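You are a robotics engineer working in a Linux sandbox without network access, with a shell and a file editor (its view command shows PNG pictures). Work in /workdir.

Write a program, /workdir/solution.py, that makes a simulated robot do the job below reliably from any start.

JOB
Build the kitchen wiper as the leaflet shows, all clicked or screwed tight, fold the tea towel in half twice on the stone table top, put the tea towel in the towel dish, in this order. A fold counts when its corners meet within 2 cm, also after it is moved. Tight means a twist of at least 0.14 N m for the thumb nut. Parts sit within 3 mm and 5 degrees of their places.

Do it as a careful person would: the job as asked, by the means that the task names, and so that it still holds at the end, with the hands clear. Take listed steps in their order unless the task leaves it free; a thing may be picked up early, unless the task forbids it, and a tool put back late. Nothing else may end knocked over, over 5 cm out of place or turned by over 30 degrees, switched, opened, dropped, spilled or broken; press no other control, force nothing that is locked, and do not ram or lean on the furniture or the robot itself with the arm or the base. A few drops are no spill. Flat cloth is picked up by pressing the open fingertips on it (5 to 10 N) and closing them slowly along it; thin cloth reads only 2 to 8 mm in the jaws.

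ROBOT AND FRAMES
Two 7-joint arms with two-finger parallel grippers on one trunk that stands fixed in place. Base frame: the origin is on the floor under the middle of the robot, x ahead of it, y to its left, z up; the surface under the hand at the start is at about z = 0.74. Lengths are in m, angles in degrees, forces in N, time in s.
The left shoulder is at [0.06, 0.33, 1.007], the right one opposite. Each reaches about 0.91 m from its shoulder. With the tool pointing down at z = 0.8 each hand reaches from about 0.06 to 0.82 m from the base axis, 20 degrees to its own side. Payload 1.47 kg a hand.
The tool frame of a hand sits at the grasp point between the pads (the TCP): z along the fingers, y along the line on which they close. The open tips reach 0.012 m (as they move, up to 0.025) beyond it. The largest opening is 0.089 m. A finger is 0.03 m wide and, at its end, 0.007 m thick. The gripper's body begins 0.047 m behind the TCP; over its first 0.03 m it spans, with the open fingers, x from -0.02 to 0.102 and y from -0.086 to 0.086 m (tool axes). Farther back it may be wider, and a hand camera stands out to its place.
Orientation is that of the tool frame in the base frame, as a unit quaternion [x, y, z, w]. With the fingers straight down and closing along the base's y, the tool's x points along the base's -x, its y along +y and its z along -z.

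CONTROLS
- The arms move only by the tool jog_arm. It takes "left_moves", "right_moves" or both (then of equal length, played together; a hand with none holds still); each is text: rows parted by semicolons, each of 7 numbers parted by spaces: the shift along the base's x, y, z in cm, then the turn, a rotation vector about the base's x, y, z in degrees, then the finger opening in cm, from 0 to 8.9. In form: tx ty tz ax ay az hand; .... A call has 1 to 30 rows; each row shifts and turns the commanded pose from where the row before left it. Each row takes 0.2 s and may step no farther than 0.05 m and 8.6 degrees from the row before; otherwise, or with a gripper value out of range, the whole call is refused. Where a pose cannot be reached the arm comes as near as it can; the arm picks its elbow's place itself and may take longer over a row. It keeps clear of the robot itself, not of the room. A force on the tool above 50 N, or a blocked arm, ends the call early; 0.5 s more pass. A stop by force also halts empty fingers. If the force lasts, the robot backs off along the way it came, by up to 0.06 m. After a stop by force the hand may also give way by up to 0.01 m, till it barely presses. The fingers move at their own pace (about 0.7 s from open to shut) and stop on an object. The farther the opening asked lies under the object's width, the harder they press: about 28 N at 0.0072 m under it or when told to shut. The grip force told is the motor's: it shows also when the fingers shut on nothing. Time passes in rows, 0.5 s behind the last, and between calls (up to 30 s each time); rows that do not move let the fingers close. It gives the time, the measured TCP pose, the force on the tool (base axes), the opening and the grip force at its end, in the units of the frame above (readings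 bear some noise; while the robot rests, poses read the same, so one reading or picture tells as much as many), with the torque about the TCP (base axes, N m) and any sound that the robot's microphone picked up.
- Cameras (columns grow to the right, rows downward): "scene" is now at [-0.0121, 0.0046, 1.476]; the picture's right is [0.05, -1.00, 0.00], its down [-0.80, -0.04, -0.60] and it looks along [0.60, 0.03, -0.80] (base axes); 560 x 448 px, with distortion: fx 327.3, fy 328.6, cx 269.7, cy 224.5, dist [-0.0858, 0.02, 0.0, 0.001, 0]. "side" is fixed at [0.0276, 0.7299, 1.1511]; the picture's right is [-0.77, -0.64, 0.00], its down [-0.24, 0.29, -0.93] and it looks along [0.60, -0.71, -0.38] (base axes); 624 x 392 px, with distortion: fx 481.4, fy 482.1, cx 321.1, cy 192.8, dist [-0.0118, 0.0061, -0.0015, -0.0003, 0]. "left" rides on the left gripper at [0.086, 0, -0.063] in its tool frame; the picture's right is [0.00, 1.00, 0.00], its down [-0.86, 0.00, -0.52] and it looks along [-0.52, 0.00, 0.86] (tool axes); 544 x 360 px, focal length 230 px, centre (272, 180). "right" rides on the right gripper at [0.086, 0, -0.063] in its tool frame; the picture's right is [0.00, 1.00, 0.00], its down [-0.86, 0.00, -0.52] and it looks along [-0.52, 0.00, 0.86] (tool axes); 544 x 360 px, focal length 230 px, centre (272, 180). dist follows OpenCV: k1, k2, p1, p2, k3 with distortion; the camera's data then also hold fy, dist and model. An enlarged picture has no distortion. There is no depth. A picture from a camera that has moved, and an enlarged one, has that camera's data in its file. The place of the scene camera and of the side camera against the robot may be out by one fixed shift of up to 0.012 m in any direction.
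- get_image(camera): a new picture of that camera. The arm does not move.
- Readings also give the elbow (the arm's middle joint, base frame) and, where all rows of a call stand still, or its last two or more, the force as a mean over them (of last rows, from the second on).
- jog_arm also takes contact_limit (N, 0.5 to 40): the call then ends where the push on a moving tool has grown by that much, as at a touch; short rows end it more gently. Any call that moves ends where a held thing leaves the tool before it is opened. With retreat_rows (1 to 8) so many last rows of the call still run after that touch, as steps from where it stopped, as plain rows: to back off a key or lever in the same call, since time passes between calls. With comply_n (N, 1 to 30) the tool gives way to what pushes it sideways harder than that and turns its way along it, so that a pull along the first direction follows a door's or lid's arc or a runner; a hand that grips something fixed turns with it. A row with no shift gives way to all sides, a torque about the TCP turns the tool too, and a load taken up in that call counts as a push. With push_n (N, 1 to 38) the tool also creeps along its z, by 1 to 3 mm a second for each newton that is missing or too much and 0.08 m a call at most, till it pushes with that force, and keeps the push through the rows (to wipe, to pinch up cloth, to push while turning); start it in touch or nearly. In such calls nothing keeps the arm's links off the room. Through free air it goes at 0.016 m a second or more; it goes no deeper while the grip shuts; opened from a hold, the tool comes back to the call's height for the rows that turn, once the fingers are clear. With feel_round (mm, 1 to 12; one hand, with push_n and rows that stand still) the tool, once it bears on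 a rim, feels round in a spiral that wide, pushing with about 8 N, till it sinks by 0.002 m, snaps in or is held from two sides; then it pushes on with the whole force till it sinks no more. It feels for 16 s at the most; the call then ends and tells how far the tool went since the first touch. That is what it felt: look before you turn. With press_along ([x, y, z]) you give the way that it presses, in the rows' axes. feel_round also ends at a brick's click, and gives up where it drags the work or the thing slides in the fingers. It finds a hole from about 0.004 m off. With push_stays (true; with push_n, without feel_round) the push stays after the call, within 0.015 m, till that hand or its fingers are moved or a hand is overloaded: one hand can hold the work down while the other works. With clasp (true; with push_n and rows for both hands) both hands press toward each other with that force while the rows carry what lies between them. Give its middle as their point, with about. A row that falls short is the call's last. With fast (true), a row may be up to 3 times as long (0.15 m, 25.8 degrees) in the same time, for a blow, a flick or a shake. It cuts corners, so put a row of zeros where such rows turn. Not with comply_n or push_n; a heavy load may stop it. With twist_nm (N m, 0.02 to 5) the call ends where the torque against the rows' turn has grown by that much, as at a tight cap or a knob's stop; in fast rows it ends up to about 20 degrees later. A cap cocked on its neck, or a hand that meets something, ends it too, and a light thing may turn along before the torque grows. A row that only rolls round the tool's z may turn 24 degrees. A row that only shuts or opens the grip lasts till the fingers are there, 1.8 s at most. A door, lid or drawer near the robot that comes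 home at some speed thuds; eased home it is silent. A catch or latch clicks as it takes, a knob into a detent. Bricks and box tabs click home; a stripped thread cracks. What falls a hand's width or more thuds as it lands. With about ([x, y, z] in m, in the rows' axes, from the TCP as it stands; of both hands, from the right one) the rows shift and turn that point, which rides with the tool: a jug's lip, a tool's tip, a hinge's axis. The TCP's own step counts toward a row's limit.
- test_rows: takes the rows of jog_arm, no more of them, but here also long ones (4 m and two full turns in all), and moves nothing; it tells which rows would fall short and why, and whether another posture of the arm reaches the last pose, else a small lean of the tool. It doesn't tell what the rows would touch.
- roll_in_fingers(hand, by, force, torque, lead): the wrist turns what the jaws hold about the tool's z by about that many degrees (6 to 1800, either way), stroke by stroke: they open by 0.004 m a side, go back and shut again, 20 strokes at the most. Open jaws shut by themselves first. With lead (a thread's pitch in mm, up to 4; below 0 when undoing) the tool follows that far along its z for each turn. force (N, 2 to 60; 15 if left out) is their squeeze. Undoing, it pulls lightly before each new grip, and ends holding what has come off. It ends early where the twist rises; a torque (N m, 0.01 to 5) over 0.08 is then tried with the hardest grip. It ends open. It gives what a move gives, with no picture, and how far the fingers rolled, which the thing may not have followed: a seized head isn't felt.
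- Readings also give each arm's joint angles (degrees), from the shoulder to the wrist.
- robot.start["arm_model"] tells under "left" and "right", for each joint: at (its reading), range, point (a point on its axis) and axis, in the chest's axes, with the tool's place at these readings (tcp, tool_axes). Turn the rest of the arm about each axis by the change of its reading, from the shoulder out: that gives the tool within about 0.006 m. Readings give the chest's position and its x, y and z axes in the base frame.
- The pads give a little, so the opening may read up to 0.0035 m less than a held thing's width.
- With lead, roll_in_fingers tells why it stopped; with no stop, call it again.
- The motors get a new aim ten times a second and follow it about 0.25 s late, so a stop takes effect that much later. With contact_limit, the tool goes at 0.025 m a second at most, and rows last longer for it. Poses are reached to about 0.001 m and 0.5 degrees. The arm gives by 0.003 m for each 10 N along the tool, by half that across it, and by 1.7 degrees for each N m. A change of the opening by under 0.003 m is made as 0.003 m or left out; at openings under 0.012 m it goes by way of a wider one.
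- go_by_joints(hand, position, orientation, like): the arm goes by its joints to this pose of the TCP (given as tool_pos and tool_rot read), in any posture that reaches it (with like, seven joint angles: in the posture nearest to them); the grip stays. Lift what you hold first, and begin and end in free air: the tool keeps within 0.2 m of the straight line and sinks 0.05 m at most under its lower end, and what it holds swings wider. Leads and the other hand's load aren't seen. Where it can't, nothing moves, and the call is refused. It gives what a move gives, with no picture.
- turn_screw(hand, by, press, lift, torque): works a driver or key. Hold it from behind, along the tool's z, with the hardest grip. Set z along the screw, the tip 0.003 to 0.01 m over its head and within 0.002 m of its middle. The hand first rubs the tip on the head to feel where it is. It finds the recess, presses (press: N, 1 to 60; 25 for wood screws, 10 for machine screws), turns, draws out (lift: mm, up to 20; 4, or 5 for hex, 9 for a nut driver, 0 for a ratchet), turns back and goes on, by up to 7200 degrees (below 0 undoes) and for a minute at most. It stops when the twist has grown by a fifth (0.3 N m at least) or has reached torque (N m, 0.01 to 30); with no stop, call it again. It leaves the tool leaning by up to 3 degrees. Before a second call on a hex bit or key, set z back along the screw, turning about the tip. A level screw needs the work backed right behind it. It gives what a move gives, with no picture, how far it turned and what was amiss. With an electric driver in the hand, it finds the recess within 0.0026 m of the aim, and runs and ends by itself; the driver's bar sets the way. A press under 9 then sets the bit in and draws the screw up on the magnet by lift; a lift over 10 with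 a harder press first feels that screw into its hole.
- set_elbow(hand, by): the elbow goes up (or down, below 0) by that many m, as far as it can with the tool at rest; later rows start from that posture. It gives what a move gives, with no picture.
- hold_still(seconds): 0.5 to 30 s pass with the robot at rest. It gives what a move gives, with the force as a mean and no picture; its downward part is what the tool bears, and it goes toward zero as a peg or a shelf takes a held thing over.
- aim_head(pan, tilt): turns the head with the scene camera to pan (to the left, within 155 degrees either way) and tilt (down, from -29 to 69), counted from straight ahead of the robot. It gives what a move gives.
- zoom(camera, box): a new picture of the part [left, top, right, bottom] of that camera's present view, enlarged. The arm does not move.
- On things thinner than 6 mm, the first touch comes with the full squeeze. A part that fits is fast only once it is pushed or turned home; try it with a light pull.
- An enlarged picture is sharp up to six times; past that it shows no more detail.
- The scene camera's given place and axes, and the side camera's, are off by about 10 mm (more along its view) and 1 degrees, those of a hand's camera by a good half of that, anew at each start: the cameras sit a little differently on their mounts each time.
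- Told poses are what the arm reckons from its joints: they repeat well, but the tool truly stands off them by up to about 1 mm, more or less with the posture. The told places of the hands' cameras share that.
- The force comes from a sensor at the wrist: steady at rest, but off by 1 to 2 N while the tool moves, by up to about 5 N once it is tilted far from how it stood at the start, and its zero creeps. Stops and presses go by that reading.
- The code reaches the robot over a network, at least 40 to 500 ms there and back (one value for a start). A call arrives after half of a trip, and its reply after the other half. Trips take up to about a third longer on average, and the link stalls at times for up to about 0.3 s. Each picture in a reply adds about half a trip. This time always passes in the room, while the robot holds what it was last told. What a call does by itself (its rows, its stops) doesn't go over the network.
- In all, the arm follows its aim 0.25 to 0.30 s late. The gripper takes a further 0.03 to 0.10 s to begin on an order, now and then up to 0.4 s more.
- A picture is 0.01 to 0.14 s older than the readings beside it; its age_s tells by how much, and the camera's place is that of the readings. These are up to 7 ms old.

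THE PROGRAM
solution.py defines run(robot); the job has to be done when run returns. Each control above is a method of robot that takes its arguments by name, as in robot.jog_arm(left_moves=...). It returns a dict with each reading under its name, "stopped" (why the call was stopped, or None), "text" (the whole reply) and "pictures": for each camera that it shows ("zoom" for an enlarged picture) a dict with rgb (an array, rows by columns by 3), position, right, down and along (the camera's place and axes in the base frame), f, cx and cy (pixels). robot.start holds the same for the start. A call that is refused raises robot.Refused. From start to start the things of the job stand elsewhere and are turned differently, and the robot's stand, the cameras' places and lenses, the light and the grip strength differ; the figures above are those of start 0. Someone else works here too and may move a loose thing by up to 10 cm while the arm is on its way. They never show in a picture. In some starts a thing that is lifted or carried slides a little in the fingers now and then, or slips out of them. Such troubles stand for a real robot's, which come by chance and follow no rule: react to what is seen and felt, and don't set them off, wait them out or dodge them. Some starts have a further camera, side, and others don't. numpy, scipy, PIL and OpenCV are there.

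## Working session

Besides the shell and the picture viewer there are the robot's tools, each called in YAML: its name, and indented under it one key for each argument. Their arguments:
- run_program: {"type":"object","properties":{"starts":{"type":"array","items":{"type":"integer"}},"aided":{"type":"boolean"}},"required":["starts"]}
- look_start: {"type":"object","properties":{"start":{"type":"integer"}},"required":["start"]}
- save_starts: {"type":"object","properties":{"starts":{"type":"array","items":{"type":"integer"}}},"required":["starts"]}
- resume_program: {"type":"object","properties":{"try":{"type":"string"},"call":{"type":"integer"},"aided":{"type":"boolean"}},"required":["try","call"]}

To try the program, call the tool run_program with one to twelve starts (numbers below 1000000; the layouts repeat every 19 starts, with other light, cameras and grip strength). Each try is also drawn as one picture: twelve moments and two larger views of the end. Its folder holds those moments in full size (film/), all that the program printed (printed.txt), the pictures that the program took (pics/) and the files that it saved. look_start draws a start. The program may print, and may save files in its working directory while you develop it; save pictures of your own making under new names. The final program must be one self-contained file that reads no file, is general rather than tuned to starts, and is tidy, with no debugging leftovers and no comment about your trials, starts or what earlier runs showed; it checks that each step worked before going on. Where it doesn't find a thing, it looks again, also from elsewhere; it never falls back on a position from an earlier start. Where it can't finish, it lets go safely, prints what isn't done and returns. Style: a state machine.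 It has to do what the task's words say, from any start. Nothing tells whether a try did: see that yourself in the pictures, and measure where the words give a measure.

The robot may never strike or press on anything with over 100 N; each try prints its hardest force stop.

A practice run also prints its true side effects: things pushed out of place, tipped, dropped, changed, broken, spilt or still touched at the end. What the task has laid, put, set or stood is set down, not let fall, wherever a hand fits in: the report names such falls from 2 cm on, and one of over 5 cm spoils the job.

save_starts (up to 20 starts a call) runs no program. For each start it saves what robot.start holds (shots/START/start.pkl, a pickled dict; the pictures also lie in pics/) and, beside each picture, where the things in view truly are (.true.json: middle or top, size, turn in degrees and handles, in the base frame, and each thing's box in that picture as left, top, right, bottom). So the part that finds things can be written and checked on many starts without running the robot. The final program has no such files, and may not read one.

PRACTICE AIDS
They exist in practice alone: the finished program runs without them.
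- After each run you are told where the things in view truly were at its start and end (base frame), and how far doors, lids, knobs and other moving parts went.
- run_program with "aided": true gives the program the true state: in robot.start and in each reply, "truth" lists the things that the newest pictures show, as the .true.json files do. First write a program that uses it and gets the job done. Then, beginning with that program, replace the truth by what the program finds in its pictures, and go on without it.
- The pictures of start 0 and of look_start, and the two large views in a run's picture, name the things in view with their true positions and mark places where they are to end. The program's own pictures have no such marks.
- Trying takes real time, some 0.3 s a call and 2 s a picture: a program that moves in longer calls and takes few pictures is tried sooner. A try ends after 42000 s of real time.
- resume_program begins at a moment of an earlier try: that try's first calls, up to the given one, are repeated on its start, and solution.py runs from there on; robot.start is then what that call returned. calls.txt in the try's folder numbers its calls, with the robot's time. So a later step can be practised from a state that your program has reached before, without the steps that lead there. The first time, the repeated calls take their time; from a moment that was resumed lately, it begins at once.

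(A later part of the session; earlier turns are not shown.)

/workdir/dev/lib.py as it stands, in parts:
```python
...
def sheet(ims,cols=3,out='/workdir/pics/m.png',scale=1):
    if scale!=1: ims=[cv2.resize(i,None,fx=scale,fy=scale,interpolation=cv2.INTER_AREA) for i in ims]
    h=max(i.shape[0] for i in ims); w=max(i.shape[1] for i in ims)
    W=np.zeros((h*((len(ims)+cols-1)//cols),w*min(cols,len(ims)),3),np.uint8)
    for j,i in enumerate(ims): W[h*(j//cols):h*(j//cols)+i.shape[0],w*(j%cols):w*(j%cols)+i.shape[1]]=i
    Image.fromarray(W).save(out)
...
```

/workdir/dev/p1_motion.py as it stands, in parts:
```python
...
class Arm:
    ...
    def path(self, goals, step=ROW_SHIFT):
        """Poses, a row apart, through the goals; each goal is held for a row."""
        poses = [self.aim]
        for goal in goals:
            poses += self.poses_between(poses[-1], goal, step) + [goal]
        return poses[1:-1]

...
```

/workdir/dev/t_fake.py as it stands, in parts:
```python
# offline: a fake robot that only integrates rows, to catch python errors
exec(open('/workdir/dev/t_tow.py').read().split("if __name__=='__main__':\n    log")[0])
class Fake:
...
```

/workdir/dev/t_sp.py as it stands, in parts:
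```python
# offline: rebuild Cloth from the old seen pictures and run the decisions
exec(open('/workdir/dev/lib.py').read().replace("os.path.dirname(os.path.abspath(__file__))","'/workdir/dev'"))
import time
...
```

View /workdir/runs/074_start134/film.png

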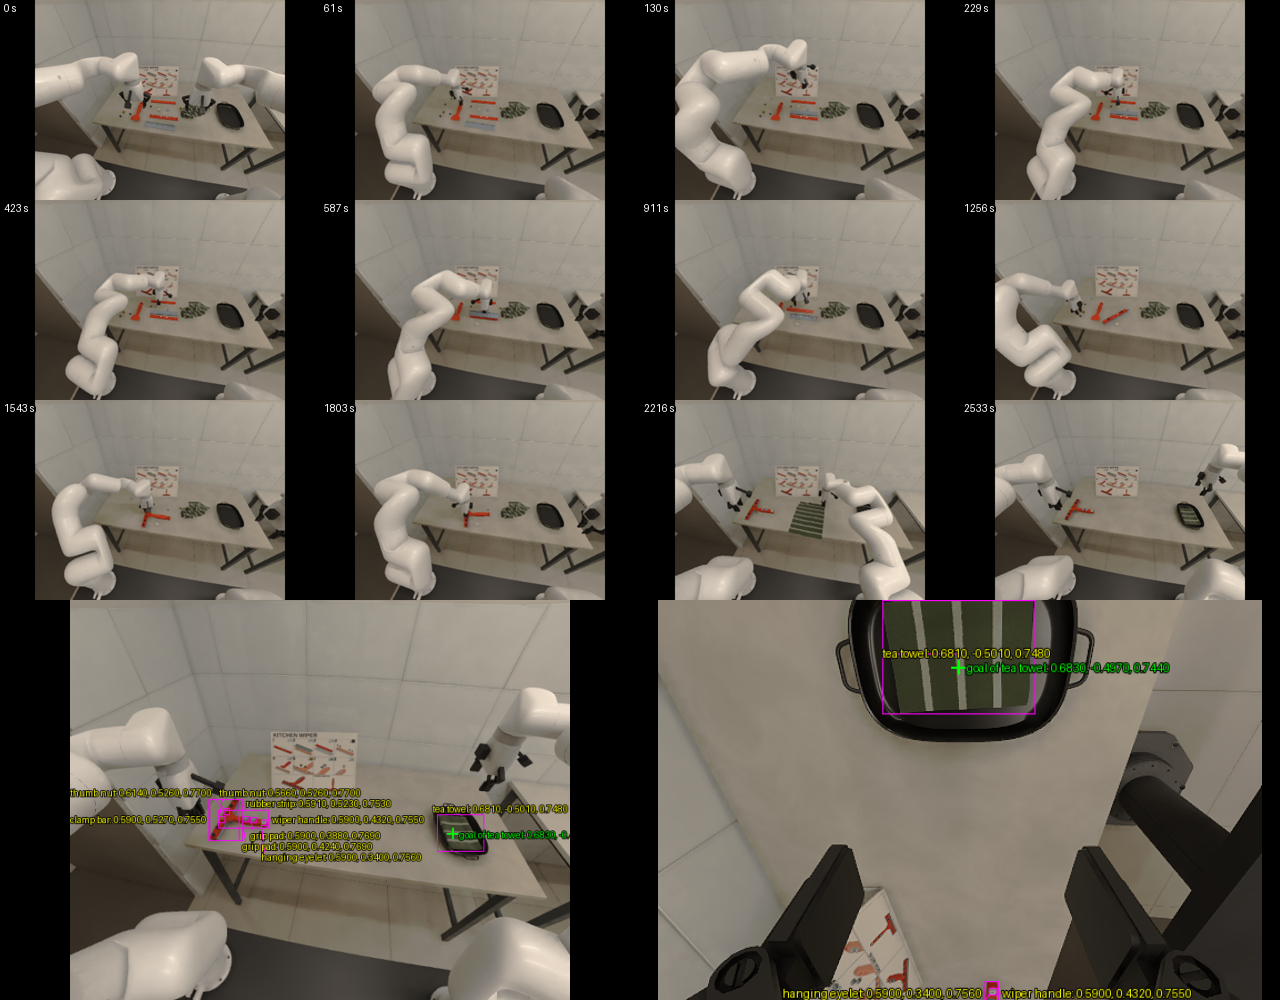

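```bash
cd /workdir; ls runs/074_start134/film | head -30; ls runs/074_start134/pics | wc -l; ls runs/074_start134/pics | head -8; sed -n 1,330p dev/p3_parts.py
```

```text
00_0s.png
01_61s.png
02_130s.png
03_229s.png
04_423s.png
05_587s.png
06_911s.png
07_1256s.png
08_1543s.png
09_1803s.png
10_2216s.png
11_2533s.png
878
000_left.json
000_left.png
000_right.json
000_right.png
000_scene.json
000_scene.png
000_side.json
000_side.png


# ---------------------------------------------------------------- the wiper's parts
# All parts have z = 0 at their underside. In the head's frame x runs along the head and y
# towards the end of the handle. Lengths in this section are in mm.

STUDS, PEGS = (-24, 24), (-108, -68, 68, 108)
PAD_PEGS, EYE = (102, 138), 186


def rounded_section(y, half_width, bottom, top, radius):
    """A cross-section of the handle, with rounded corners."""
    return np.array([[side * (half_width - radius + radius * math.cos(angle)), y,
                      level + way * radius * math.sin(angle)]
                     for side in (-1, 1) for way, level in ((-1, bottom + radius), (1, top - radius))
                     for angle in np.radians([0, 30, 60, 90])]) * MM


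def stud(x, bottom):
    return turned([(2.9, bottom), (2.9, 32.5), (1.8, 34)], x, count=12)


def peg(x, bottom):
    return turned([(3, bottom), (3, 25), (2.2, 25.8)], x, count=12)


HEAD_PLATE = np.vstack([block((-120, 120), (-15, 15), (1, 6)), block((-119, 119), (-14, 14), (0, 7))])
SEATED_BAR = np.vstack([block((-120, 120), (-14.5,), (11, 19)), block((-120, 120), (14.5,), (18, 19))])
STRIP_LIP = block((-120.5, 120.5), (15, 20), (0, 11))
HANDLE_SOLIDS = [
    np.vstack([block((-36.9, 36.9), (-14.5, 14.3), (19.3, 24)), block((-11, 11), (44.8,), (19.3, 24))]),
    np.vstack([rounded_section(y, 10.6, 8.5, 24, 1.5) for y in (36.8, 68)]),
    np.vstack([rounded_section(y, half, 0, 24, 5.5)
               for y, half in ((62, 11.2), (100, 16.9), (140.5, 16.9), (171.6, 13.6))]),
    turned([(16, 0), (16, 15.6)], 0, EYE)]


@dataclass(frozen=True, eq=False)
class Kind:
    """A kind of part: how it looks, where its body is, and how it is gripped."""

    name: str
    count: int
    shape: Shape
    body: list
    colour: str
    height: float
    grip_width: float
    grip_point: tuple = (0, 0)
    grip_floor: float = 0.8
    grip_offsets: tuple = (0, -9, 9)
    long_axis: float = None
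    grip_yaw: float = 0
    reversible: bool = False
    shaded_shape: Shape = None

    @property
    def close_shape(self):
        """Its look on the work, in the shade of the hand."""
        return self.shaded_shape or self.shape

    @property
    def fallen_shape(self):
        """Its look however it lies; the strip's lip is part of its outline then."""
        return replace(self.shape, solids=self.body, blinds=[]) if self is STRIP else self.close_shape

    @property
    def is_round(self):
        return self.long_axis is None

    def tops(self):
        """Points that cover the top of each of its solids."""
        points = []
        for solid in self.body:
            outline = solid[hull_order(solid[:, :2] / MM), :2]
            grid = np.stack(np.meshgrid(*(np.linspace(low, high, math.ceil((high - low) / 0.003) + 1)
                                          for low, high in zip(outline.min(axis=0), outline.max(axis=0)))), axis=-1)
            grid = np.vstack([outline, grid.reshape(-1, 2)])
            grid = grid[inside_convex(outline / MM, grid / MM, 0.1)]
            points.append(np.c_[grid, np.full(len(grid), solid[:, 2].max())])
        return np.vstack(points)


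def round_kind(name, count, profile, mixes, colour, shape=None, **grip):
    solid = turned(profile)
    radii, heights = zip(*profile)
    return Kind(name, count, shape or Shape([solid], mixes), [solid], colour, max(heights),
                2 * max(radii), **grip)


ALONG_BAR = (0, -35, 35, -70, 70)
HEAD = Kind("wiper head", 1,
            Shape([HEAD_PLATE] + [peg(x, 7) for x in PEGS], (RED,), blinds=[stud(x, 7) for x in STUDS],
                  details=[Shape([stud(x, 7) for x in STUDS], (STEEL,))]),
            [HEAD_PLATE] + [stud(x, 7) for x in STUDS] + [peg(x, 7) for x in PEGS],
            "red", 7, 53.8, grip_floor=12, long_axis=0, grip_yaw=90, reversible=True)
STRIP = Kind("rubber strip", 1,
             Shape([block((-120.5, 120.5), (-28, 17), (4,))], (BLUE,),
                   [ring(3.65, 4, x) for x in STUDS + PEGS], [STRIP_LIP]),
             [block((-120.5, 120.5), (-28, 20), (0, 4)), STRIP_LIP],
             "blue", 4, 4, grip_point=(0, 18), grip_floor=5, grip_offsets=ALONG_BAR, long_axis=0)
BAR = Kind("clamp bar", 1,
           Shape([block((-120, 120), (-14.5, 14.5), (0, 8))], (RED,),
                 [ring(3.6, 8, x) for x in STUDS + PEGS]),
           [block((-120, 120), (-14.5, 14.5), (0, 8))], "red", 8, 29, grip_offsets=ALONG_BAR,
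           long_axis=0, reversible=True)
HANDLE = Kind("wiper handle", 1,
              Shape(HANDLE_SOLIDS, (RED,), [ring(3.7, 24, x) for x in STUDS] + [ring(7.9, 15.5, 0, EYE)]),
              HANDLE_SOLIDS, "red", 20, 34, grip_point=(0, 120), grip_floor=4, long_axis=90, grip_yaw=90)
BUTTON = round_kind("black button", 4, [(7.9, 0), (7.9, 8.8), (6, 10.8)], (DARK,), "black", grip_floor=2)
NUT = round_kind("thumb nut", 2, [(10.65, 0), (10.65, 12)], (YELLOW,), "yellow",
                 shaded_shape=Shape([turned([(10.65, 0), (10.65, 12)])], (YELLOW, STEEL, DARK)))
PAD = round_kind("grip pad", 2, [(12.5, 0), (12.5, 8), (10.7, 9.8)], ((-2, 0, 2), DARK), "blue")
EYELET_SOLIDS = [turned([(7, 0), (7.6, 0.8), (7.6, 10)]), turned([(10.8, 10), (10.8, 17.4), (10.2, 18)])]
EYELET = round_kind("hanging eyelet", 1, [(10.8, 0), (10.8, 18)], (), "white", grip_floor=11.5,
                    shape=Shape([ring(10.75, 17.6)], (BRIGHT,), [ring(4.4, 17)]),
                    shaded_shape=Shape(EYELET_SOLIDS, (BRIGHT, DARK, STEEL)))
DISH_SOLID = np.vstack([ring(radius, z, x, y, 24) for x, y in itertools.product((-57, 57), (-20, 20))
                        for radius, z in ((77, 33), (77, 30), (63, 0))])
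DISH = Kind("towel dish", 1, Shape([DISH_SOLID], (DARK,), play=1.5 * MM),
            [DISH_SOLID, block((-160, 160), (-35, 35), (28, 36))], "black", 33, 194, long_axis=0, reversible=True)
KINDS = (HEAD, STRIP, BAR, HANDLE, BUTTON, NUT, PAD, EYELET)


@dataclass(eq=False)
class Part:
    kind: Kind
    frame: Frame
    merit: float = 0.0
    inspected: bool = False

    @property
    def middle(self):
        return self.frame.world(np.array([*self.kind.grip_point, self.kind.height / 2]) * MM)

    @property
    def solids(self):
        return [self.frame.world(points) for points in self.kind.body]

    @property
    def tops(self):
        return self.frame.world(self.kind.tops)

    @property
    def bottom(self):
        return np.vstack(self.solids)[:, 2].min()

    @property
    def lies_flat(self):
        return self.frame.axes[2, 2] > 1 - 1e-9 and abs(self.frame.pos[2] - TABLE_Z) < 1e-6

    @property
    def is_toppled(self):
        return self.frame.axes[2, 2] < 0.75

    def turned(self, rotation):
        """The part turned about its middle by a rotation vector in its own axes."""
        return Part(self.kind, Frame(self.middle, turn_by(self.frame.axes @ rotation)) @ self.frame.shifted(-self.middle))

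    def covers(self, point):
        return np.hypot(*(self.tops - point)[:, :2].T).min() < 4 * MM


@dataclass(frozen=True, eq=False)
class Seat:
    """A step of the leaflet: a part's place on the head, and the turns that it may have there.

    `entry` is the height over that place at which the part first meets its pegs, and `rest` the
    greatest height at which it is on them. `aside` is where to hold it so that the hand camera
    can see past it, and `press_at` where the fingers can press on it without meeting the handle.
    """

    kind: Kind
    place: tuple
    turns: tuple
    entry: float
    rest: float
    aside: tuple = (0, 0, 0)
    press_at: tuple = (0, 0, 0)

    def frames(self, head):
        return [head @ Frame.level(np.array(self.place) * MM, turn) for turn in self.turns]

    @property
    def solids(self):
        return Part(self.kind, self.frames(NO_ERROR)[0]).solids


ANY_TURN = (0, 90, 180, 270)
SEATS = [Seat(STRIP, (0, 0, 7), (0,), 27, 3, (0, -48, 0)),
         Seat(BAR, (0, 0, 11), (0, 180), 23, 8, (0, -48, 0)),
         *(Seat(BUTTON, (x, 0, 19), (90, 270), 7, 3.5) for x in (-68, 68, -108, 108)),
         Seat(HANDLE, (0, 0, 0), (0,), 15, 3, (0, -110, 25)),
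         *(Seat(NUT, (x, 0, 24), ANY_TURN, 10, 8) for x in STUDS),
         *(Seat(PAD, (0, y, 24), (90, 270), 5, 3) for y in PAD_PEGS),
         Seat(EYELET, (0, EYE, 6), (90, 270), 10, 7.5, press_at=(0, 6, 0))]
HANDLE_STEP = [seat.kind for seat in SEATS].index(HANDLE)


def work_kind(count):
    """The wiper after so many steps, known by the outline of its uppermost long parts."""
    if count == 0:
        return HEAD
    added = [solid for seat in SEATS[:count] for solid in seat.solids]
    small = [solid for seat in SEATS[:count] if seat.kind.is_round for solid in seat.solids]
    posts = [stud(x, 11) for x in STUDS] + [peg(x, 11) for x in PEGS]
    wiper = replace(HEAD, name="wiper", body=HEAD.body + added, grip_floor=21)
    if count == 1:
        shape = Shape([block((-120.5, 120.5), (-28, 17), (11,)), added[1]], (BLUE,), blinds=posts,
                      details=[Shape([peg(x, 11) for x in PEGS], (RED,))])
        return replace(wiper, shape=shape, colour="blue", height=11, reversible=False)
    if count <= HANDLE_STEP:
        details = [Shape([stud(x, 19) for x in STUDS], (STEEL,)), Shape(small, (DARK,))][:1 + bool(small)]
        return replace(wiper, shape=Shape([SEATED_BAR], (RED,), blinds=posts + small, details=details), height=19)
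    shape = Shape([SEATED_BAR] + HANDLE_SOLIDS, (RED,), blinds=posts + small,
                  details=[Shape(small[:4], (DARK,))], play=1.5 * MM)
    if count == HANDLE_STEP + 1:
        return replace(wiper, shape=shape, height=20, long_axis=90, grip_floor=26, reversible=False)
    return replace(HANDLE, name="wiper", body=wiper.body, shape=shape)


WORK_KINDS = [work_kind(count) for count in range(len(SEATS) + 1)]


def bearer_shape(step):
    """The outline of what bears the seat of a step; the handle has some play on the studs."""
    whole = WORK_KINDS[step].shape
    if step <= HANDLE_STEP:
        return whole
    if SEATS[step].kind is NUT:
        return replace(whole, solids=[SEATED_BAR], blinds=whole.blinds + HANDLE_SOLIDS, play=0.0)
    return Shape(HANDLE_SOLIDS, (RED,), blinds=whole.blinds + [SEATED_BAR])


# ---------------------------------------------------------------- finding things


def disc(radius):
    span = np.arange(-math.ceil(radius), math.ceil(radius) + 1)
    return (np.hypot(*np.meshgrid(span, span)) <= radius).astype(np.uint8)


class Plan:
    """A view redrawn as seen from straight above; rows run along x and columns along y."""

    def __init__(self, view, low, high, z, step=MM, blinds=()):
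        self.low, self.z, self.step = np.array(low[:2], float), z, step
        rows, columns = (np.arange(a, b, step) for a, b in zip(low[:2], high[:2]))
        points = np.stack(np.broadcast_arrays(rows[:, None], columns, z), axis=-1)
        u, v = np.moveaxis(view.project(points).astype(np.float32), -1, 0)
        free = np.full(view.rgb.shape[:2], 255, np.uint8)
        for blind in [*view.blinds, *blinds]:
            cv2.fillConvexPoly(free, np.clip(view.hull(blind), -2e4, 2e4).astype(np.int32), 0)
        rays = points - view.camera.pos
        self.slant = np.hypot(rays[..., 0], rays[..., 1]) / -rays[..., 2]
        self.seen = (self.slant < 2.2) & (cv2.remap(free, u, v, cv2.INTER_LINEAR) == 255)
        shrink = max(0.5, 0.4 * step / view.pixel_size(view.on_level(view.size / 2, z)))
        self.raw = cv2.remap(cv2.GaussianBlur(view.colour, (0, 0), shrink), u, v, cv2.INTER_LINEAR)
        self.colour = self.raw / self.bare_top()

    def take_in(self, other):
        """Take over what another plan of the same area shows from more nearly above."""
        better = other.seen & (~self.seen | (other.slant < self.slant))
        for layer in ("raw", "colour", "slant", "seen"):
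            getattr(self, layer)[better] = getattr(other, layer)[better]
        return self

    def bare_top(self):
        """The colour that the table top has at each place, shadows included."""
        red, green, blue = np.moveaxis(self.raw, -1, 0)
        stone = self.seen & (green > 0.62) & (abs(red - green) < 0.08) & (abs(blue - green + 0.03) < 0.1)
        size = (int(0.07 / self.step) | 1,) * 2
        weight = stone.astype(np.float32)
        total = cv2.blur(self.raw * weight[..., None], size)
        return (total + 0.02) / (cv2.blur(weight, size)[..., None] + 0.02)

    def point(self, column, row):
        return np.array([*(self.low + self.step * np.array([row, column])), self.z])

    def points(self, mask):
        return np.c_[self.low + self.step * np.argwhere(mask), np.full(int(mask.sum()), self.z)]

    def pixels(self, points):
        return ((np.asarray(points)[..., :2] - self.low) / self.step)[..., ::-1]

    def under(self, points):
        """The mask of what lies under the convex hull of the points."""
        hull = cv2.convexHull(self.pixels(points).round().astype(np.int32))
        return cv2.fillConvexPoly(np.zeros(self.seen.shape, np.uint8), hull, 1) > 0

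    def sample(self, mask, points):
        """A mask's values at these points; it is empty beyond the plan."""
        columns, rows = np.moveaxis(self.pixels(points), -1, 0)
        return ndimage.map_coordinates(mask, [rows, columns], order=0)

    def mask(self, colour):
        red, green, blue = np.moveaxis(self.colour, -1, 0)
        if colour == "red":
            found = (red - green > 0.3) & (green - blue < 0.28) & (red > 1.45 * green)
        elif colour == "yellow":
            found = (green - blue > 0.28) & (red > 0.97 * green)
        elif colour == "blue":
            found = blue - red > 0.09 + 0.05 * green
        elif colour == "green":
            found = (green - red > 0.025 * (green + 0.1)) & (green - blue > 0.11 * (green + 0.1)) & (green < 0.8)
        elif colour == "dull":
            found = (green < 0.68) & (red < green + 0.06)
        elif colour == "black":
            found = (self.colour.max(axis=2) < 0.58) & (red < green + 0.1) & (blue > 0.8 * green)
        else:
            found = self.white_rings()
        return found & self.seen

    def white_rings(self):
        """Discs round the places where a bright ring encloses a darker hole."""
        light = self.colour[..., 2] * 0.5 + self.colour[..., 1] * 0.5
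        scale = MM / self.step
        hole, inner, outer = (np.pad(disc(r * scale), math.ceil(10 * scale) - math.ceil(r * scale))
                              .astype(np.float32) for r in (3, 6, 10))
        band = (outer - inner) / (outer - inner).sum()
        rim = cv2.filter2D(light, -1, band)
        unevenness = np.sqrt(np.maximum(cv2.filter2D(light ** 2, -1, band) - rim ** 2, 0))
        depth = rim - cv2.filter2D(light, -1, hole / hole.sum())
        tint = cv2.filter2D(abs(self.colour[..., 0] - self.colour[..., 2]), -1, band)
        cores = (rim > 1.04) & (depth > 0.2 + unevenness) & (tint < 0.2)
        return cv2.dilate(cores.astype(np.uint8), disc(9 * scale)) > 0


def blobs(mask, smallest, largest=np.inf):
```

```bash
cd /workdir/dev; cat lib.py; sed -n 1,235p p2_vision.py
```

```text
import glob,os,pickle,json,sys
_d=os.path.dirname(os.path.abspath(__file__))
for _f in sorted(glob.glob(_d+'/p[0-9]*.py')):
    exec(compile(open(_f).read(),_f,'exec'))
np.set_printoptions(precision=4,suppress=True,linewidth=170)
from PIL import Image
def overlay(view,items,scale=2):
    im=cv2.resize(np.clip(view.colour*140,0,255).astype(np.uint8),None,fx=scale,fy=scale,interpolation=cv2.INTER_CUBIC)
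    for shape,frame,*bl in items:
        for p in view.outline(shape,frame,*bl)[3]:
            cv2.circle(im,tuple(np.round(((p+0.5)*scale-0.5)*8).astype(int).tolist()),6,(0,255,0),-1,cv2.LINE_AA,3)
    return im
def sheet(ims,cols=3,out='/workdir/pics/m.png',scale=1):
    if scale!=1: ims=[cv2.resize(i,None,fx=scale,fy=scale,interpolation=cv2.INTER_AREA) for i in ims]
    h=max(i.shape[0] for i in ims); w=max(i.shape[1] for i in ims)
    W=np.zeros((h*((len(ims)+cols-1)//cols),w*min(cols,len(ims)),3),np.uint8)
    for j,i in enumerate(ims): W[h*(j//cols):h*(j//cols)+i.shape[0],w*(j%cols):w*(j%cols)+i.shape[1]]=i
    Image.fromarray(W).save(out)
def load_pic(path):
    p=json.load(open(path[:-4]+'.json')); p['rgb']=np.array(Image.open(path).convert('RGB')); return p
def true_things(s):
    th={}
    for f in sorted(glob.glob(f'/workdir/shots/{s%19}/pics/*.true.json')):
        for t in json.load(open(f))['things']: th[(t['name'],tuple(t.get('centre',t.get('top'))))]=t
    return list(th.values())
def true_frame(t):
    f=Frame.level(at_height(t['centre'],0.74),t['yaw'])
    o={'rubber strip':4,'wiper handle':-93.75}.get(t['name'],0)
    return Frame(f.world([0,o*MM,0]),f.axes)
log=print
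def load_ck(path):
    table={'dish':DISH,**{'k%d'%i:k for i,k in enumerate(KINDS)},**{'w%d'%i:k for i,k in enumerate(WORK_KINDS) if i},**{'s%d'%i:k for i,k in enumerate(SEATS)},'robot':None}
    class U(pickle.Unpickler):
        def persistent_load(s,k): return table[k]
        def find_class(s,m,n): return globals()[n] if n in globals() and not m.startswith(('numpy','scipy','builtins','copyreg')) else super().find_class(m,n)
    return U(open('/workdir/runs/'+path,'rb')).load()
def draw(*a): pass
COUNT=[0]
def shot(*a): pass
def seen(*a): pass
def gaps(*a): pass
def load_cloth(path,remask=False):
    z=np.load(path); pl=Plan.__new__(Plan); pl.step=MM; pl.z=float(z['z']); pl.low=z['low']; pl.raw=z['raw'].astype(np.float32)/160; pl.colour=z['colour'].astype(np.float32)/160; pl.seen=z['seen']
    c=Cloth(pl,z['mask']); c.true=z['true']; return c
Arm.is_stuck=False; Folder.scoops=0
def zooms(run):
    d='/workdir/runs/'+run
    P=sorted(glob.glob(d+'/pics/*zoom.png'),key=lambda p:int(os.path.basename(p).split('_')[0]))
    Z=[(int(l.split()[0]),l.split()[2]) for l in open(d+'/log.txt') if re.match(r'\d+ zoom',l)]
    return [(n,s,p) for (n,s),p in zip(Z,P)]
def recovery(run,k=0):
    """job at k-th recover, the tour views of it, truth lines"""
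    L=open('/workdir/runs/'+run+'/log.txt').read().split('\n')
    i=[i for i,l in enumerate(L) if l.startswith('CHECKPOINT') and l.endswith('recover')][k]; n=int(L[i].split()[1])
    j=next(j for j in range(i+2,len(L)) if L[j].startswith('STATE')); m=max(int(l.split()[0]) for l in L[i:j] if re.match(r'\d+ ',l))
    job=load_ck(run+'/ck%04d.pkl'%n)
    V=[View(load_pic(p),job.hands.eyes[getattr(job.body,s)].error,0.0888,getattr(job.hands.eyes[getattr(job.body,s)],'stone',STONE)) for c,s,p in zooms(run) if n<c<=m]
    return job,V,[l for l in L[i:j] if l.startswith('   ')]
Eye.stone=STONE


# ---------------------------------------------------------------- pictures and outlines

CAMERA_AXES = np.array([[0.0, -0.8565, -0.5162], [1.0, 0.0, 0.0], [0.0, -0.5162, 0.8565]])
NOMINAL_MOUNT = Frame(CAMERA_IN_TOOL, CAMERA_AXES)
NO_ERROR = Frame(np.zeros(3))

# Mixes of red, green and blue that are high on a part and low round it. The table is (1, 1, 1).
RED, YELLOW, BLUE = (1.0, -1.0, 0.0), (0.5, 0.5, -1.0), (-1.2, 0.0, 2.0)
BRIGHT, DARK, STEEL = (0.33, 0.34, 0.33), (-0.33, -0.34, -0.33), (-1.0, 1.0, 0.0)
STONE = np.array([128, 121, 107], np.float32)  # the table top, to a camera with no colour cast


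def ring(radius, z, x=0.0, y=0.0, count=32):
    """Points of a level circle; lengths in mm."""
    angles = np.linspace(0, 2 * np.pi, count, endpoint=False)
    return np.c_[x + radius * np.cos(angles), y + radius * np.sin(angles), np.full(count, z)] * MM


def turned(profile, x=0.0, y=0.0, count=32):
    """A convex solid of revolution from (radius, height) pairs in mm."""
    return np.vstack([ring(radius, z, x, y, count) for radius, z in profile])


def block(xs, ys, zs):
    """The corners of a box; lengths in mm."""
    return np.array(list(itertools.product(xs, ys, zs)), float) * MM


def gripper_blocks(opening):
    """Boxes round the fingers, their links and the gripper's body, in the tool frame."""
    half, tip = opening / 2 / MM, tip_length(opening) / MM
    blocks = [block((-40, 38), (-45, 45), (-120, -62))]
    for side in (-1, 1):
        blocks.append(block((-16, 16), (side * half, side * (half + 9)), (tip - 60, tip)))
        blocks.append(block((-17, 17), (side * (half + 4), side * (half + 30)), (-70, tip - 40)))
    return blocks


@dataclass
class Shape:
    """Convex solids whose outline shows in a picture, holes in them, and solids that only hide.

    `details` are shapes of another colour on it; they help to place it but need not be seen.
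    `play` is how far its pieces may stand off one another.
    """

    solids: list
    mixes: tuple
    holes: list = field(default_factory=list)
    blinds: list = field(default_factory=list)
    details: list = field(default_factory=list)
    play: float = 0.0

    @property
    def points(self):
        return np.vstack(self.solids + self.holes)


def inside_convex(polygon, points, margin):
    """Which points lie in a counter-clockwise convex polygon that is grown by the margin."""
    edges = np.roll(polygon, -1, axis=0) - polygon
    normals = np.c_[edges[:, 1], -edges[:, 0]] / (np.hypot(*edges.T)[:, None] + 1e-9)
    return (points @ normals.T - (polygon * normals).sum(axis=1)).max(axis=1) < margin


def hull_order(pixels):
    return cv2.convexHull(pixels.astype(np.float32), returnPoints=False)[:, 0]


class View:
    """A picture with its camera's geometry and with colours relative to the table top."""

    def __init__(self, picture, error=NO_ERROR, opening=None, stone=STONE):
        axes = np.array([picture[axis] for axis in ("right", "down", "along")], float).T
        self.told = Frame(np.array(picture["position"], float),
                          Rotation.from_matrix(axes).as_matrix())
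        self.camera = self.told @ error
        self.focal = float(picture["f"])
        self.centre = np.array([picture["cx"], picture["cy"]], float) - 0.5
        self.rgb = np.asarray(picture["rgb"])[..., :3].astype(np.float32)
        self.size = np.array(self.rgb.shape[1::-1])
        self.tool = self.told @ NOMINAL_MOUNT.inverse()
        self.blinds = [] if opening is None else [self.tool.world(points)
                                                  for points in gripper_blocks(opening)]
        self.picture, self.opening = picture, opening
        self.white = self.table_colour(stone)
        self.colour = self.rgb / self.white

    def table_colour(self, stone):
        """The median of the pixels that have about the tint of the stone."""
        pixels = cv2.blur(self.rgb, (5, 5))[::4, ::4].reshape(-1, 3) + 1.0
        red, green, blue = (pixels / stone).T
        alike = (abs(red / green - 1) < 0.13) & (abs(blue / green - 1) < 0.145) & (green > 0.5)
        return np.median(pixels[alike], axis=0) if alike.mean() > 0.02 else stone

    def project(self, points, camera=None):
        local = (camera or self.camera).local(points)
        return self.centre + self.focal * local[..., :2] / np.maximum(local[..., 2:], 0.005)

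    def rays(self, pixels):
        flat = (np.asarray(pixels, float) - self.centre) / self.focal
        return np.concatenate([flat, np.ones_like(flat[..., :1])], axis=-1) @ self.camera.axes.T

    def on_level(self, pixels, z):
        """Where the rays through these pixels meet a level plane."""
        rays = self.rays(pixels)
        return self.camera.pos + rays * (z - self.camera.pos[2]) / np.minimum(rays[..., 2:], -1e-3)

    def pixel_size(self, point):
        return self.camera.local(point)[2] / self.focal

    def hull(self, points):
        pixels = self.project(points)
        return pixels[hull_order(pixels)]

    def shows(self, pixels, blinds=(), border=2.0):
        """Which pixels lie in the picture and behind neither the gripper nor the blinds."""
        free = np.all((pixels > border) & (pixels < self.size - 1 - border), axis=1)
        for points in [*self.blinds, *blinds]:
            free &= ~inside_convex(self.hull(points), pixels, 3.0)
        return free

    def colours_at(self, points):
        pixels = self.project(points)
        columns, rows = pixels[self.shows(pixels)].round().astype(int).T
        return self.colour[rows, columns]

    def outline(self, shape, frame, blinds=(), count=260):
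        """Points on a shape's visible outline, each as weights of two of the shape's points."""
        pieces = shape.solids + shape.holes
        pixels = self.project(frame.world(shape.points))
        firsts = np.cumsum([0] + [len(piece) for piece in pieces])
        loops = [first + hull_order(pixels[first:last]) for first, last in zip(firsts, firsts[1:])]
        start = np.concatenate(loops)
        end = np.concatenate([np.roll(loop, -1) for loop in loops])
        owner = np.concatenate([np.full(len(loop), index) for index, loop in enumerate(loops)])
        edges = pixels[end] - pixels[start]
        lengths = np.hypot(*edges.T) + 1e-9
        marks = np.cumsum(lengths)
        along = np.arange(1.0, marks[-1], max(1.5, min(marks[-1] / count, 6.0)))
        edge = np.searchsorted(marks, along)
        share = (1 - (marks[edge] - along) / lengths[edge])[:, None]
        start, end, owner = start[edge], end[edge], owner[edge]
        normals = np.c_[edges[edge, 1], -edges[edge, 0]] / lengths[edge, None]
        normals[owner >= len(shape.solids)] *= -1
        places = self.project(frame.world(shape.points[start] * (1 - share)
                                          + shape.points[end] * share))
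        keep = self.shows(places, [*blinds, *map(frame.world, shape.blinds)])
        for index, loop in enumerate(loops[:len(shape.solids)]):
            others = (owner != index) & (owner < len(shape.solids))
            keep &= ~(others & inside_convex(pixels[loop], places, 1.0))
        return start[keep], end[keep], share[keep], places[keep], normals[keep]

    def edges_near(self, places, normals, mixes, reach):
        """Along each normal, the offset and the height of the best step out of the part."""
        blur = max(0.8, reach / 10)
        offsets = np.arange(-math.ceil(reach) - 1, math.ceil(reach) + 1.1, 0.5)
        grid = (places[:, None] + offsets[:, None] * normals[:, None]).astype(np.float32)
        profiles = cv2.remap(cv2.GaussianBlur(self.colour, (0, 0), blur), grid[..., 0],
                             grid[..., 1], cv2.INTER_LINEAR, borderMode=cv2.BORDER_REPLICATE)
        falls = (profiles[:, :-4] - profiles[:, 4:]) @ np.array(mixes).T
        falls, offsets = falls.max(axis=2) * (blur + 0.7), offsets[2:-2]
        best = np.argmax(falls[:, 1:-1] * (1 - 0.4 * (offsets[1:-1] / reach) ** 2), axis=1) + 1
        before, peak, after = (falls[np.arange(len(best)), best + k] for k in (-1, 0, 1))
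        bend = np.minimum(before - 2 * peak + after, -1e-6)
        return offsets[best] + 0.5 * np.clip((before - after) / (2 * bend), -1, 1), peak


@dataclass
class Match:
    """Outline points of a shape and the edges that were found for them in one view."""

    view: View
    points: np.ndarray
    normals: np.ndarray
    targets: np.ndarray
    sought: int
    pixel: float

    @classmethod
    def find(cls, view, shape, frame, reach, blinds=()):
        start, end, share, places, normals = view.outline(shape, frame, blinds)
        points = shape.points[start] * (1 - share) + shape.points[end] * share
        pixel = max(view.pixel_size(frame.world(shape.points.mean(axis=0))), 0.05 * MM)
        if len(points) == 0:
            return cls(view, points, normals, places, 0, pixel)
        offsets, heights = view.edges_near(places, normals, shape.mixes, max(reach / pixel, 2.0))
        clear = heights > 0.07
        targets = places + offsets[:, None] * normals
        return cls(view, points[clear], normals[clear], targets[clear], len(points), pixel)

    def misses(self, frame, camera=None):
        """How far the outline lies from the edges, in mm."""
        places = self.view.project(frame.world(self.points), camera)
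        return ((places - self.targets) * self.normals).sum(axis=1) * self.pixel / MM

    def hits(self, frame, tolerance):
        return int(np.sum(abs(self.misses(frame)) < max(tolerance, 0.9 * self.pixel) / MM))


def nudged(frame, change):
    """The frame shifted (mm) and turned (degrees) about its own origin, in the base's axes."""
    return Frame(frame.pos + np.asarray(change[:3]) * MM, turn_by(change[3:]) @ frame.axes)


ON_TABLE, ANY_WAY = (30, 30, 0, 0, 0, 20), (20, 20, 15, 8, 8, 15)


def fit_shape(shape, frame, views, freedom=ON_TABLE, reach=4 * MM, blinds=(), tolerance=0.45 * MM):
    """Move a shape until its outline lies on the edges; returns its frame and the share that fits.

    `freedom` is the expected error of the guess in x, y, z (mm) and about x, y, z (degrees).
    """
    freedom = np.array(freedom, float)
    free = freedom > 0
    guess, values = frame, np.zeros(free.sum())

    def placed(values):
        change = np.zeros(6)
        change[free] = values
        return nudged(guess, change)

    def residuals(values):
        frame = placed(values)
        return np.concatenate([match.misses(frame) for match in matches]
                              + [0.5 * values / freedom[free]])

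    for span in np.geomspace(reach, 0.7 * MM + shape.play, 4):
        outlines = [Match.find(view, shape, frame, span, blinds) for view in views]
        if sum(len(match.points) for match in outlines) < 12:
            return frame, 0.0
        matches = outlines + [Match.find(view, detail, frame, span, blinds)
                              for view in views for detail in shape.details]
```

```bash
cd /workdir/dev; sed -n 330,495p p3_parts.py
```

```text
def blobs(mask, smallest, largest=np.inf):
    """The connected patches of a mask whose area in pixels lies between the bounds."""
    count, labels, stats, _ = cv2.connectedComponentsWithStats(mask.astype(np.uint8))
    return [labels == index for index in range(1, count)
            if smallest <= stats[index, cv2.CC_STAT_AREA] <= largest]


def round_guesses(kind, plan):
    radius = kind.grip_width / 2 * MM / plan.step
    mask = cv2.morphologyEx(plan.mask(kind.colour).astype(np.uint8), cv2.MORPH_CLOSE, disc(radius / 3))
    mask = cv2.morphologyEx(mask, cv2.MORPH_OPEN, disc(radius / 2))
    for blob in blobs(mask, 1.2 * radius ** 2, 9 * radius ** 2):
        yield Frame.level(at_height(plan.points(blob).mean(axis=0), TABLE_Z))


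def main_directions(plan, blob):
    """The bearings of a patch's long axis and of its longest straight sides."""
    points = plan.points(blob)[:, :2]
    directions = [bearing(np.linalg.eigh(np.cov(points.T))[1][:, 1])]
    contour = max(cv2.findContours(blob.astype(np.uint8), cv2.RETR_EXTERNAL, cv2.CHAIN_APPROX_NONE)[0], key=len)
    corners = cv2.approxPolyDP(contour, 6 * MM / plan.step, True)[:, 0, ::-1] * plan.step
    for side in sorted(np.roll(corners, 1, axis=0) - corners, key=np.linalg.norm, reverse=True)[:6]:
        if np.linalg.norm(side) > 0.06 and all(abs(wrap(bearing(side) - known, 180)) > 4 for known in directions):
            directions.append(bearing(side))
    return directions


def long_guesses(kind, plan):
    """Slide the part's footprint over each large patch of its colour."""
    mask = cv2.morphologyEx(plan.mask(kind.colour).astype(np.uint8), cv2.MORPH_CLOSE, disc(2 * MM / plan.step))
    half = round(0.21 / plan.step)
    for blob in blobs(mask, 0.0025 / plan.step ** 2):
        signs = np.where(blob, 1.0, -1.0 * (plan.seen & (mask == 0))).astype(np.float32)
        left, top, width, height = cv2.boundingRect(blob.astype(np.uint8))
        signs = np.pad(signs, 2 * half)[top:top + height + 4 * half, left:left + width + 4 * half]
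        guesses = []
        for direction, flip in itertools.product(main_directions(plan, blob), (0, 180)):
            turn = Frame.level([0, 0, 0], direction - kind.long_axis + flip)
            footprint = np.zeros((2 * half + 1,) * 2, np.uint8)
            for solid in kind.shape.solids:
                pixels = turn.world(solid)[:, 1::-1] / plan.step + half
                cv2.fillConvexPoly(footprint, pixels[hull_order(pixels)].round().astype(np.int32), 1)
            stencil = 1.5 * footprint - 0.5 * cv2.dilate(footprint, disc(8 * MM / plan.step))
            scores = cv2.matchTemplate(signs, stencil.astype(np.float32), cv2.TM_CCORR)
            _, score, _, (column, row) = cv2.minMaxLoc(scores / abs(stencil).sum())
            place = plan.point(left + column - half, top + row - half)
            guesses.append((score, Frame(at_height(place, TABLE_Z), turn.axes)))
        guesses.sort(key=lambda guess: -guess[0])
        for score, frame in guesses[:1 if kind.long_axis else 4]:
            if score > max(0.42, guesses[0][0] - 0.15):
                yield frame


def has_studs(view, frame):
    """Tells the head, with two grey studs among its red pegs, from the clamp bar."""
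    def redness(xs):
        red, green, _ = view.colours_at(frame.world(block(xs, (0,), (11, 14, 17)))).T
        return np.mean((red - green) / (red + green + 0.1)) if len(red) else np.nan
    return bool(redness(PEGS) - redness(STUDS) > 0.17)


def shows_hole(view, part):
    """Tells a button or a pad that lies on its back by the dark hole in it."""
    inner, outer = (view.colours_at(part.middle + ring(radius, part.kind.height / 2)).sum() for radius in (1.5, 5.5))
    return inner < 0.7 * outer


def find_parts(view, kinds, low, high, blinds=(), freedom=ON_TABLE):
    """The parts of these kinds that the view shows between two corners of the table."""
    found, plans = [], {}
    for kind in kinds:
        z = TABLE_Z + (kind.height if kind is EYELET or not kind.is_round else kind.height / 2) * MM
        style = (round(z / 0.01), MM if kind.is_round else 2 * MM)
        if style not in plans:
            plans[style] = Plan(view, low, high, z, style[1], blinds)
        guesses = (round_guesses if kind.is_round else long_guesses)(kind, plans[style])
        parts = [Part(kind, *fit_shape(kind.shape, guess, [view], freedom,
                                       (2.5 if kind.is_round else 6) * MM, blinds)) for guess in guesses]
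        for part in sorted(parts, key=lambda part: -part.merit):
            repeated = any(other.kind is kind and distance(other.middle, part.middle) < 0.02 for other in found)
            mistaken = kind in (HEAD, BAR) and has_studs(view, part.frame) != (kind is HEAD)
            if part.merit > 0.5 and not repeated and not mistaken:
                found.append(part)
    return found


def meeting_point(start, ray, other_start, other_ray):
    """Where the rays from two cameras meet, or None."""
    base = other_start - start
    depths = np.linalg.lstsq(np.c_[ray, -other_ray], base, rcond=None)[0]
    meet = depths.min() > 0.1 and np.linalg.norm(depths[0] * ray - depths[1] * other_ray - base) < 3 * MM
    return start + depths[0] * ray if meet and np.linalg.norm(base) > 0.05 else None


def fallen_guesses(kind, views, low, high, blinds):
    """Rough frames for a part that may lie on top of something."""
    z = TABLE_Z + 0.014
    if not kind.is_round:
        return [guess.raised(height) for view in views
                for guess in long_guesses(kind, Plan(view, low, high, z + kind.height * MM, 2 * MM, blinds))
                for height in (0.006, 0.022)]
    rays = [(view.camera.pos, unit(at_height(guess.pos, z) - view.camera.pos))
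            for view in views for guess in round_guesses(kind, Plan(view, low, high, z, MM, blinds))]
    points = [meeting_point(*ray, *other) for ray, other in itertools.combinations(rays, 2)]
    return [Frame(point).raised(-kind.height / 2 * MM) for point in points if point is not None and 0 < point[2] - TABLE_Z < 0.05]


def fitted(part, views, blinds, freedom=ANY_WAY):
    """The part, moved so that it fits those of the views that show it."""
    views = [view for view in views if view.shows(view.project(part.tops), blinds).any()]
    reach = (4 if part.kind.is_round else 12) * MM
    return Part(part.kind, *fit_shape(part.kind.fallen_shape, part.frame, views, freedom, reach, blinds))


def fit_fallen(kind, guesses, views, blinds, taken):
    """The part that fits best at one of the guesses, however it lies, other than at the places that are taken."""
    def lies_apart(part, places, gap):
        return all(np.linalg.norm(part.middle - place) > gap for place in places)

    if kind.is_round:
        turns = [[0, 0, 0], [180, 0, 0], *(90 * heading(angle) for angle in range(0, 360, 45))]
    else:
        turns = [angle * heading(kind.long_axis) for angle in (0, -35, 35)]
    tried, found = list(taken), []
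    for guess in (Part(kind, frame) for frame in guesses):
        if lies_apart(guess, tried, 0.008):
            tried.append(guess.middle)
            found += [fitted(guess.turned(turn), views, blinds) for turn in turns]
    found = [part for part in found if lies_apart(part, taken, 0.008 if kind.is_round else 0.06)]
    best = max(found, key=lambda part: part.merit + 0.02 * part.frame.axes[2, 2], default=Part(kind, NO_ERROR))
    if (kind in (BUTTON, PAD) and best.frame.tilt < 25
            and best.is_toppled != (np.mean([shows_hole(view, best) for view in views]) > 0.4)):
        best = best.turned([180, 0, 0])
    best = fitted(best, views, blinds)
    flat = fitted(Part(kind, Frame.level(at_height(best.frame.pos, TABLE_Z), best.frame.yaw)), views, blinds, ON_TABLE)
    is_flat = flat.merit > best.merit - 0.05 or abs(best.tops - flat.tops)[:, 2].max() < 2.2 * MM
    return replace(best, frame=flat.frame) if is_flat and not best.is_toppled else best


def mount_error(parts, views, measured=False):
    """How a hand camera really sits, so that all its views agree on where the parts lie.

    The parts' places are solved for as well, unless they have been measured before.
    """
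    matches = []
    for (index, part), view in itertools.product(enumerate(parts), views):
        frame, merit = fit_shape(part.kind.shape, part.frame, [view], (20, 20, 15, 0.7, 0.7, 10), 12 * MM)
        match = Match.find(view, part.kind.shape, frame, MM)
        if merit > 0.6 and len(match.points) > 60:
            matches.append((index, match))

    def misses(values):
        error = nudged(NO_ERROR, values[:6])
        placed = [nudged(part.frame, [0, 0, 0, 0, 0, 0] if measured else [x, y, 0, 0, 0, yaw])
                  for part, (x, y, yaw) in zip(parts, values[6:].reshape(-1, 3))]
        return np.concatenate([match.misses(placed[index], match.view.told @ error) for index, match in matches]
                              + [0.01 * values])

    if len({match.view.told.pos.tobytes() for _, match in matches}) < (2 if measured else 3):
        raise Setback("too few clear views to find out how the hand camera sits")
    values = optimize.least_squares(misses, np.zeros(6 + 3 * len(parts)), loss="soft_l1").x
    result = optimize.least_squares(misses, values, loss="cauchy", f_scale=0.5)
    if np.median(abs(result.fun)) > (1.3 if measured else 0.7):
        raise Setback("the views of the hand camera do not agree")
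    return nudged(NO_ERROR, result.x[:6])
```

```bash
cd /workdir/dev; cat > t_134.py <<'E'
exec(open('/workdir/dev/lib.py').read())
def zs(run):
    d='/workdir/runs/'+run
    P=sorted(glob.glob(d+'/pics/*zoom.png'),key=lambda p:int(os.path.basename(p).split('_')[0]))
    Z=[(int(l.split()[0]),float(l.split()[1])) for l in open(d+'/calls.txt') if l.strip().endswith('zoom')]
    return [(n,t,p) for (n,t),p in zip(Z,P)]
if __name__=='__main__':
    Z=zs(sys.argv[1]); a,b=map(float,sys.argv[2:4]); ims=[]; last=-9
    for n,t,p in Z:
        if a<=t<=b and t-last>1:
            im=cv2.resize(np.array(Image.open(p).convert('RGB')),(272,180)); cv2.putText(im,'%d %.0f'%(n,t),(4,14),0,0.5,(255,255,0),1); ims.append(im)
        last=t
    print(len(ims)); sheet(ims,6)
E
python3 t_134.py 074_start134 1000 1620
```

```text
53
```

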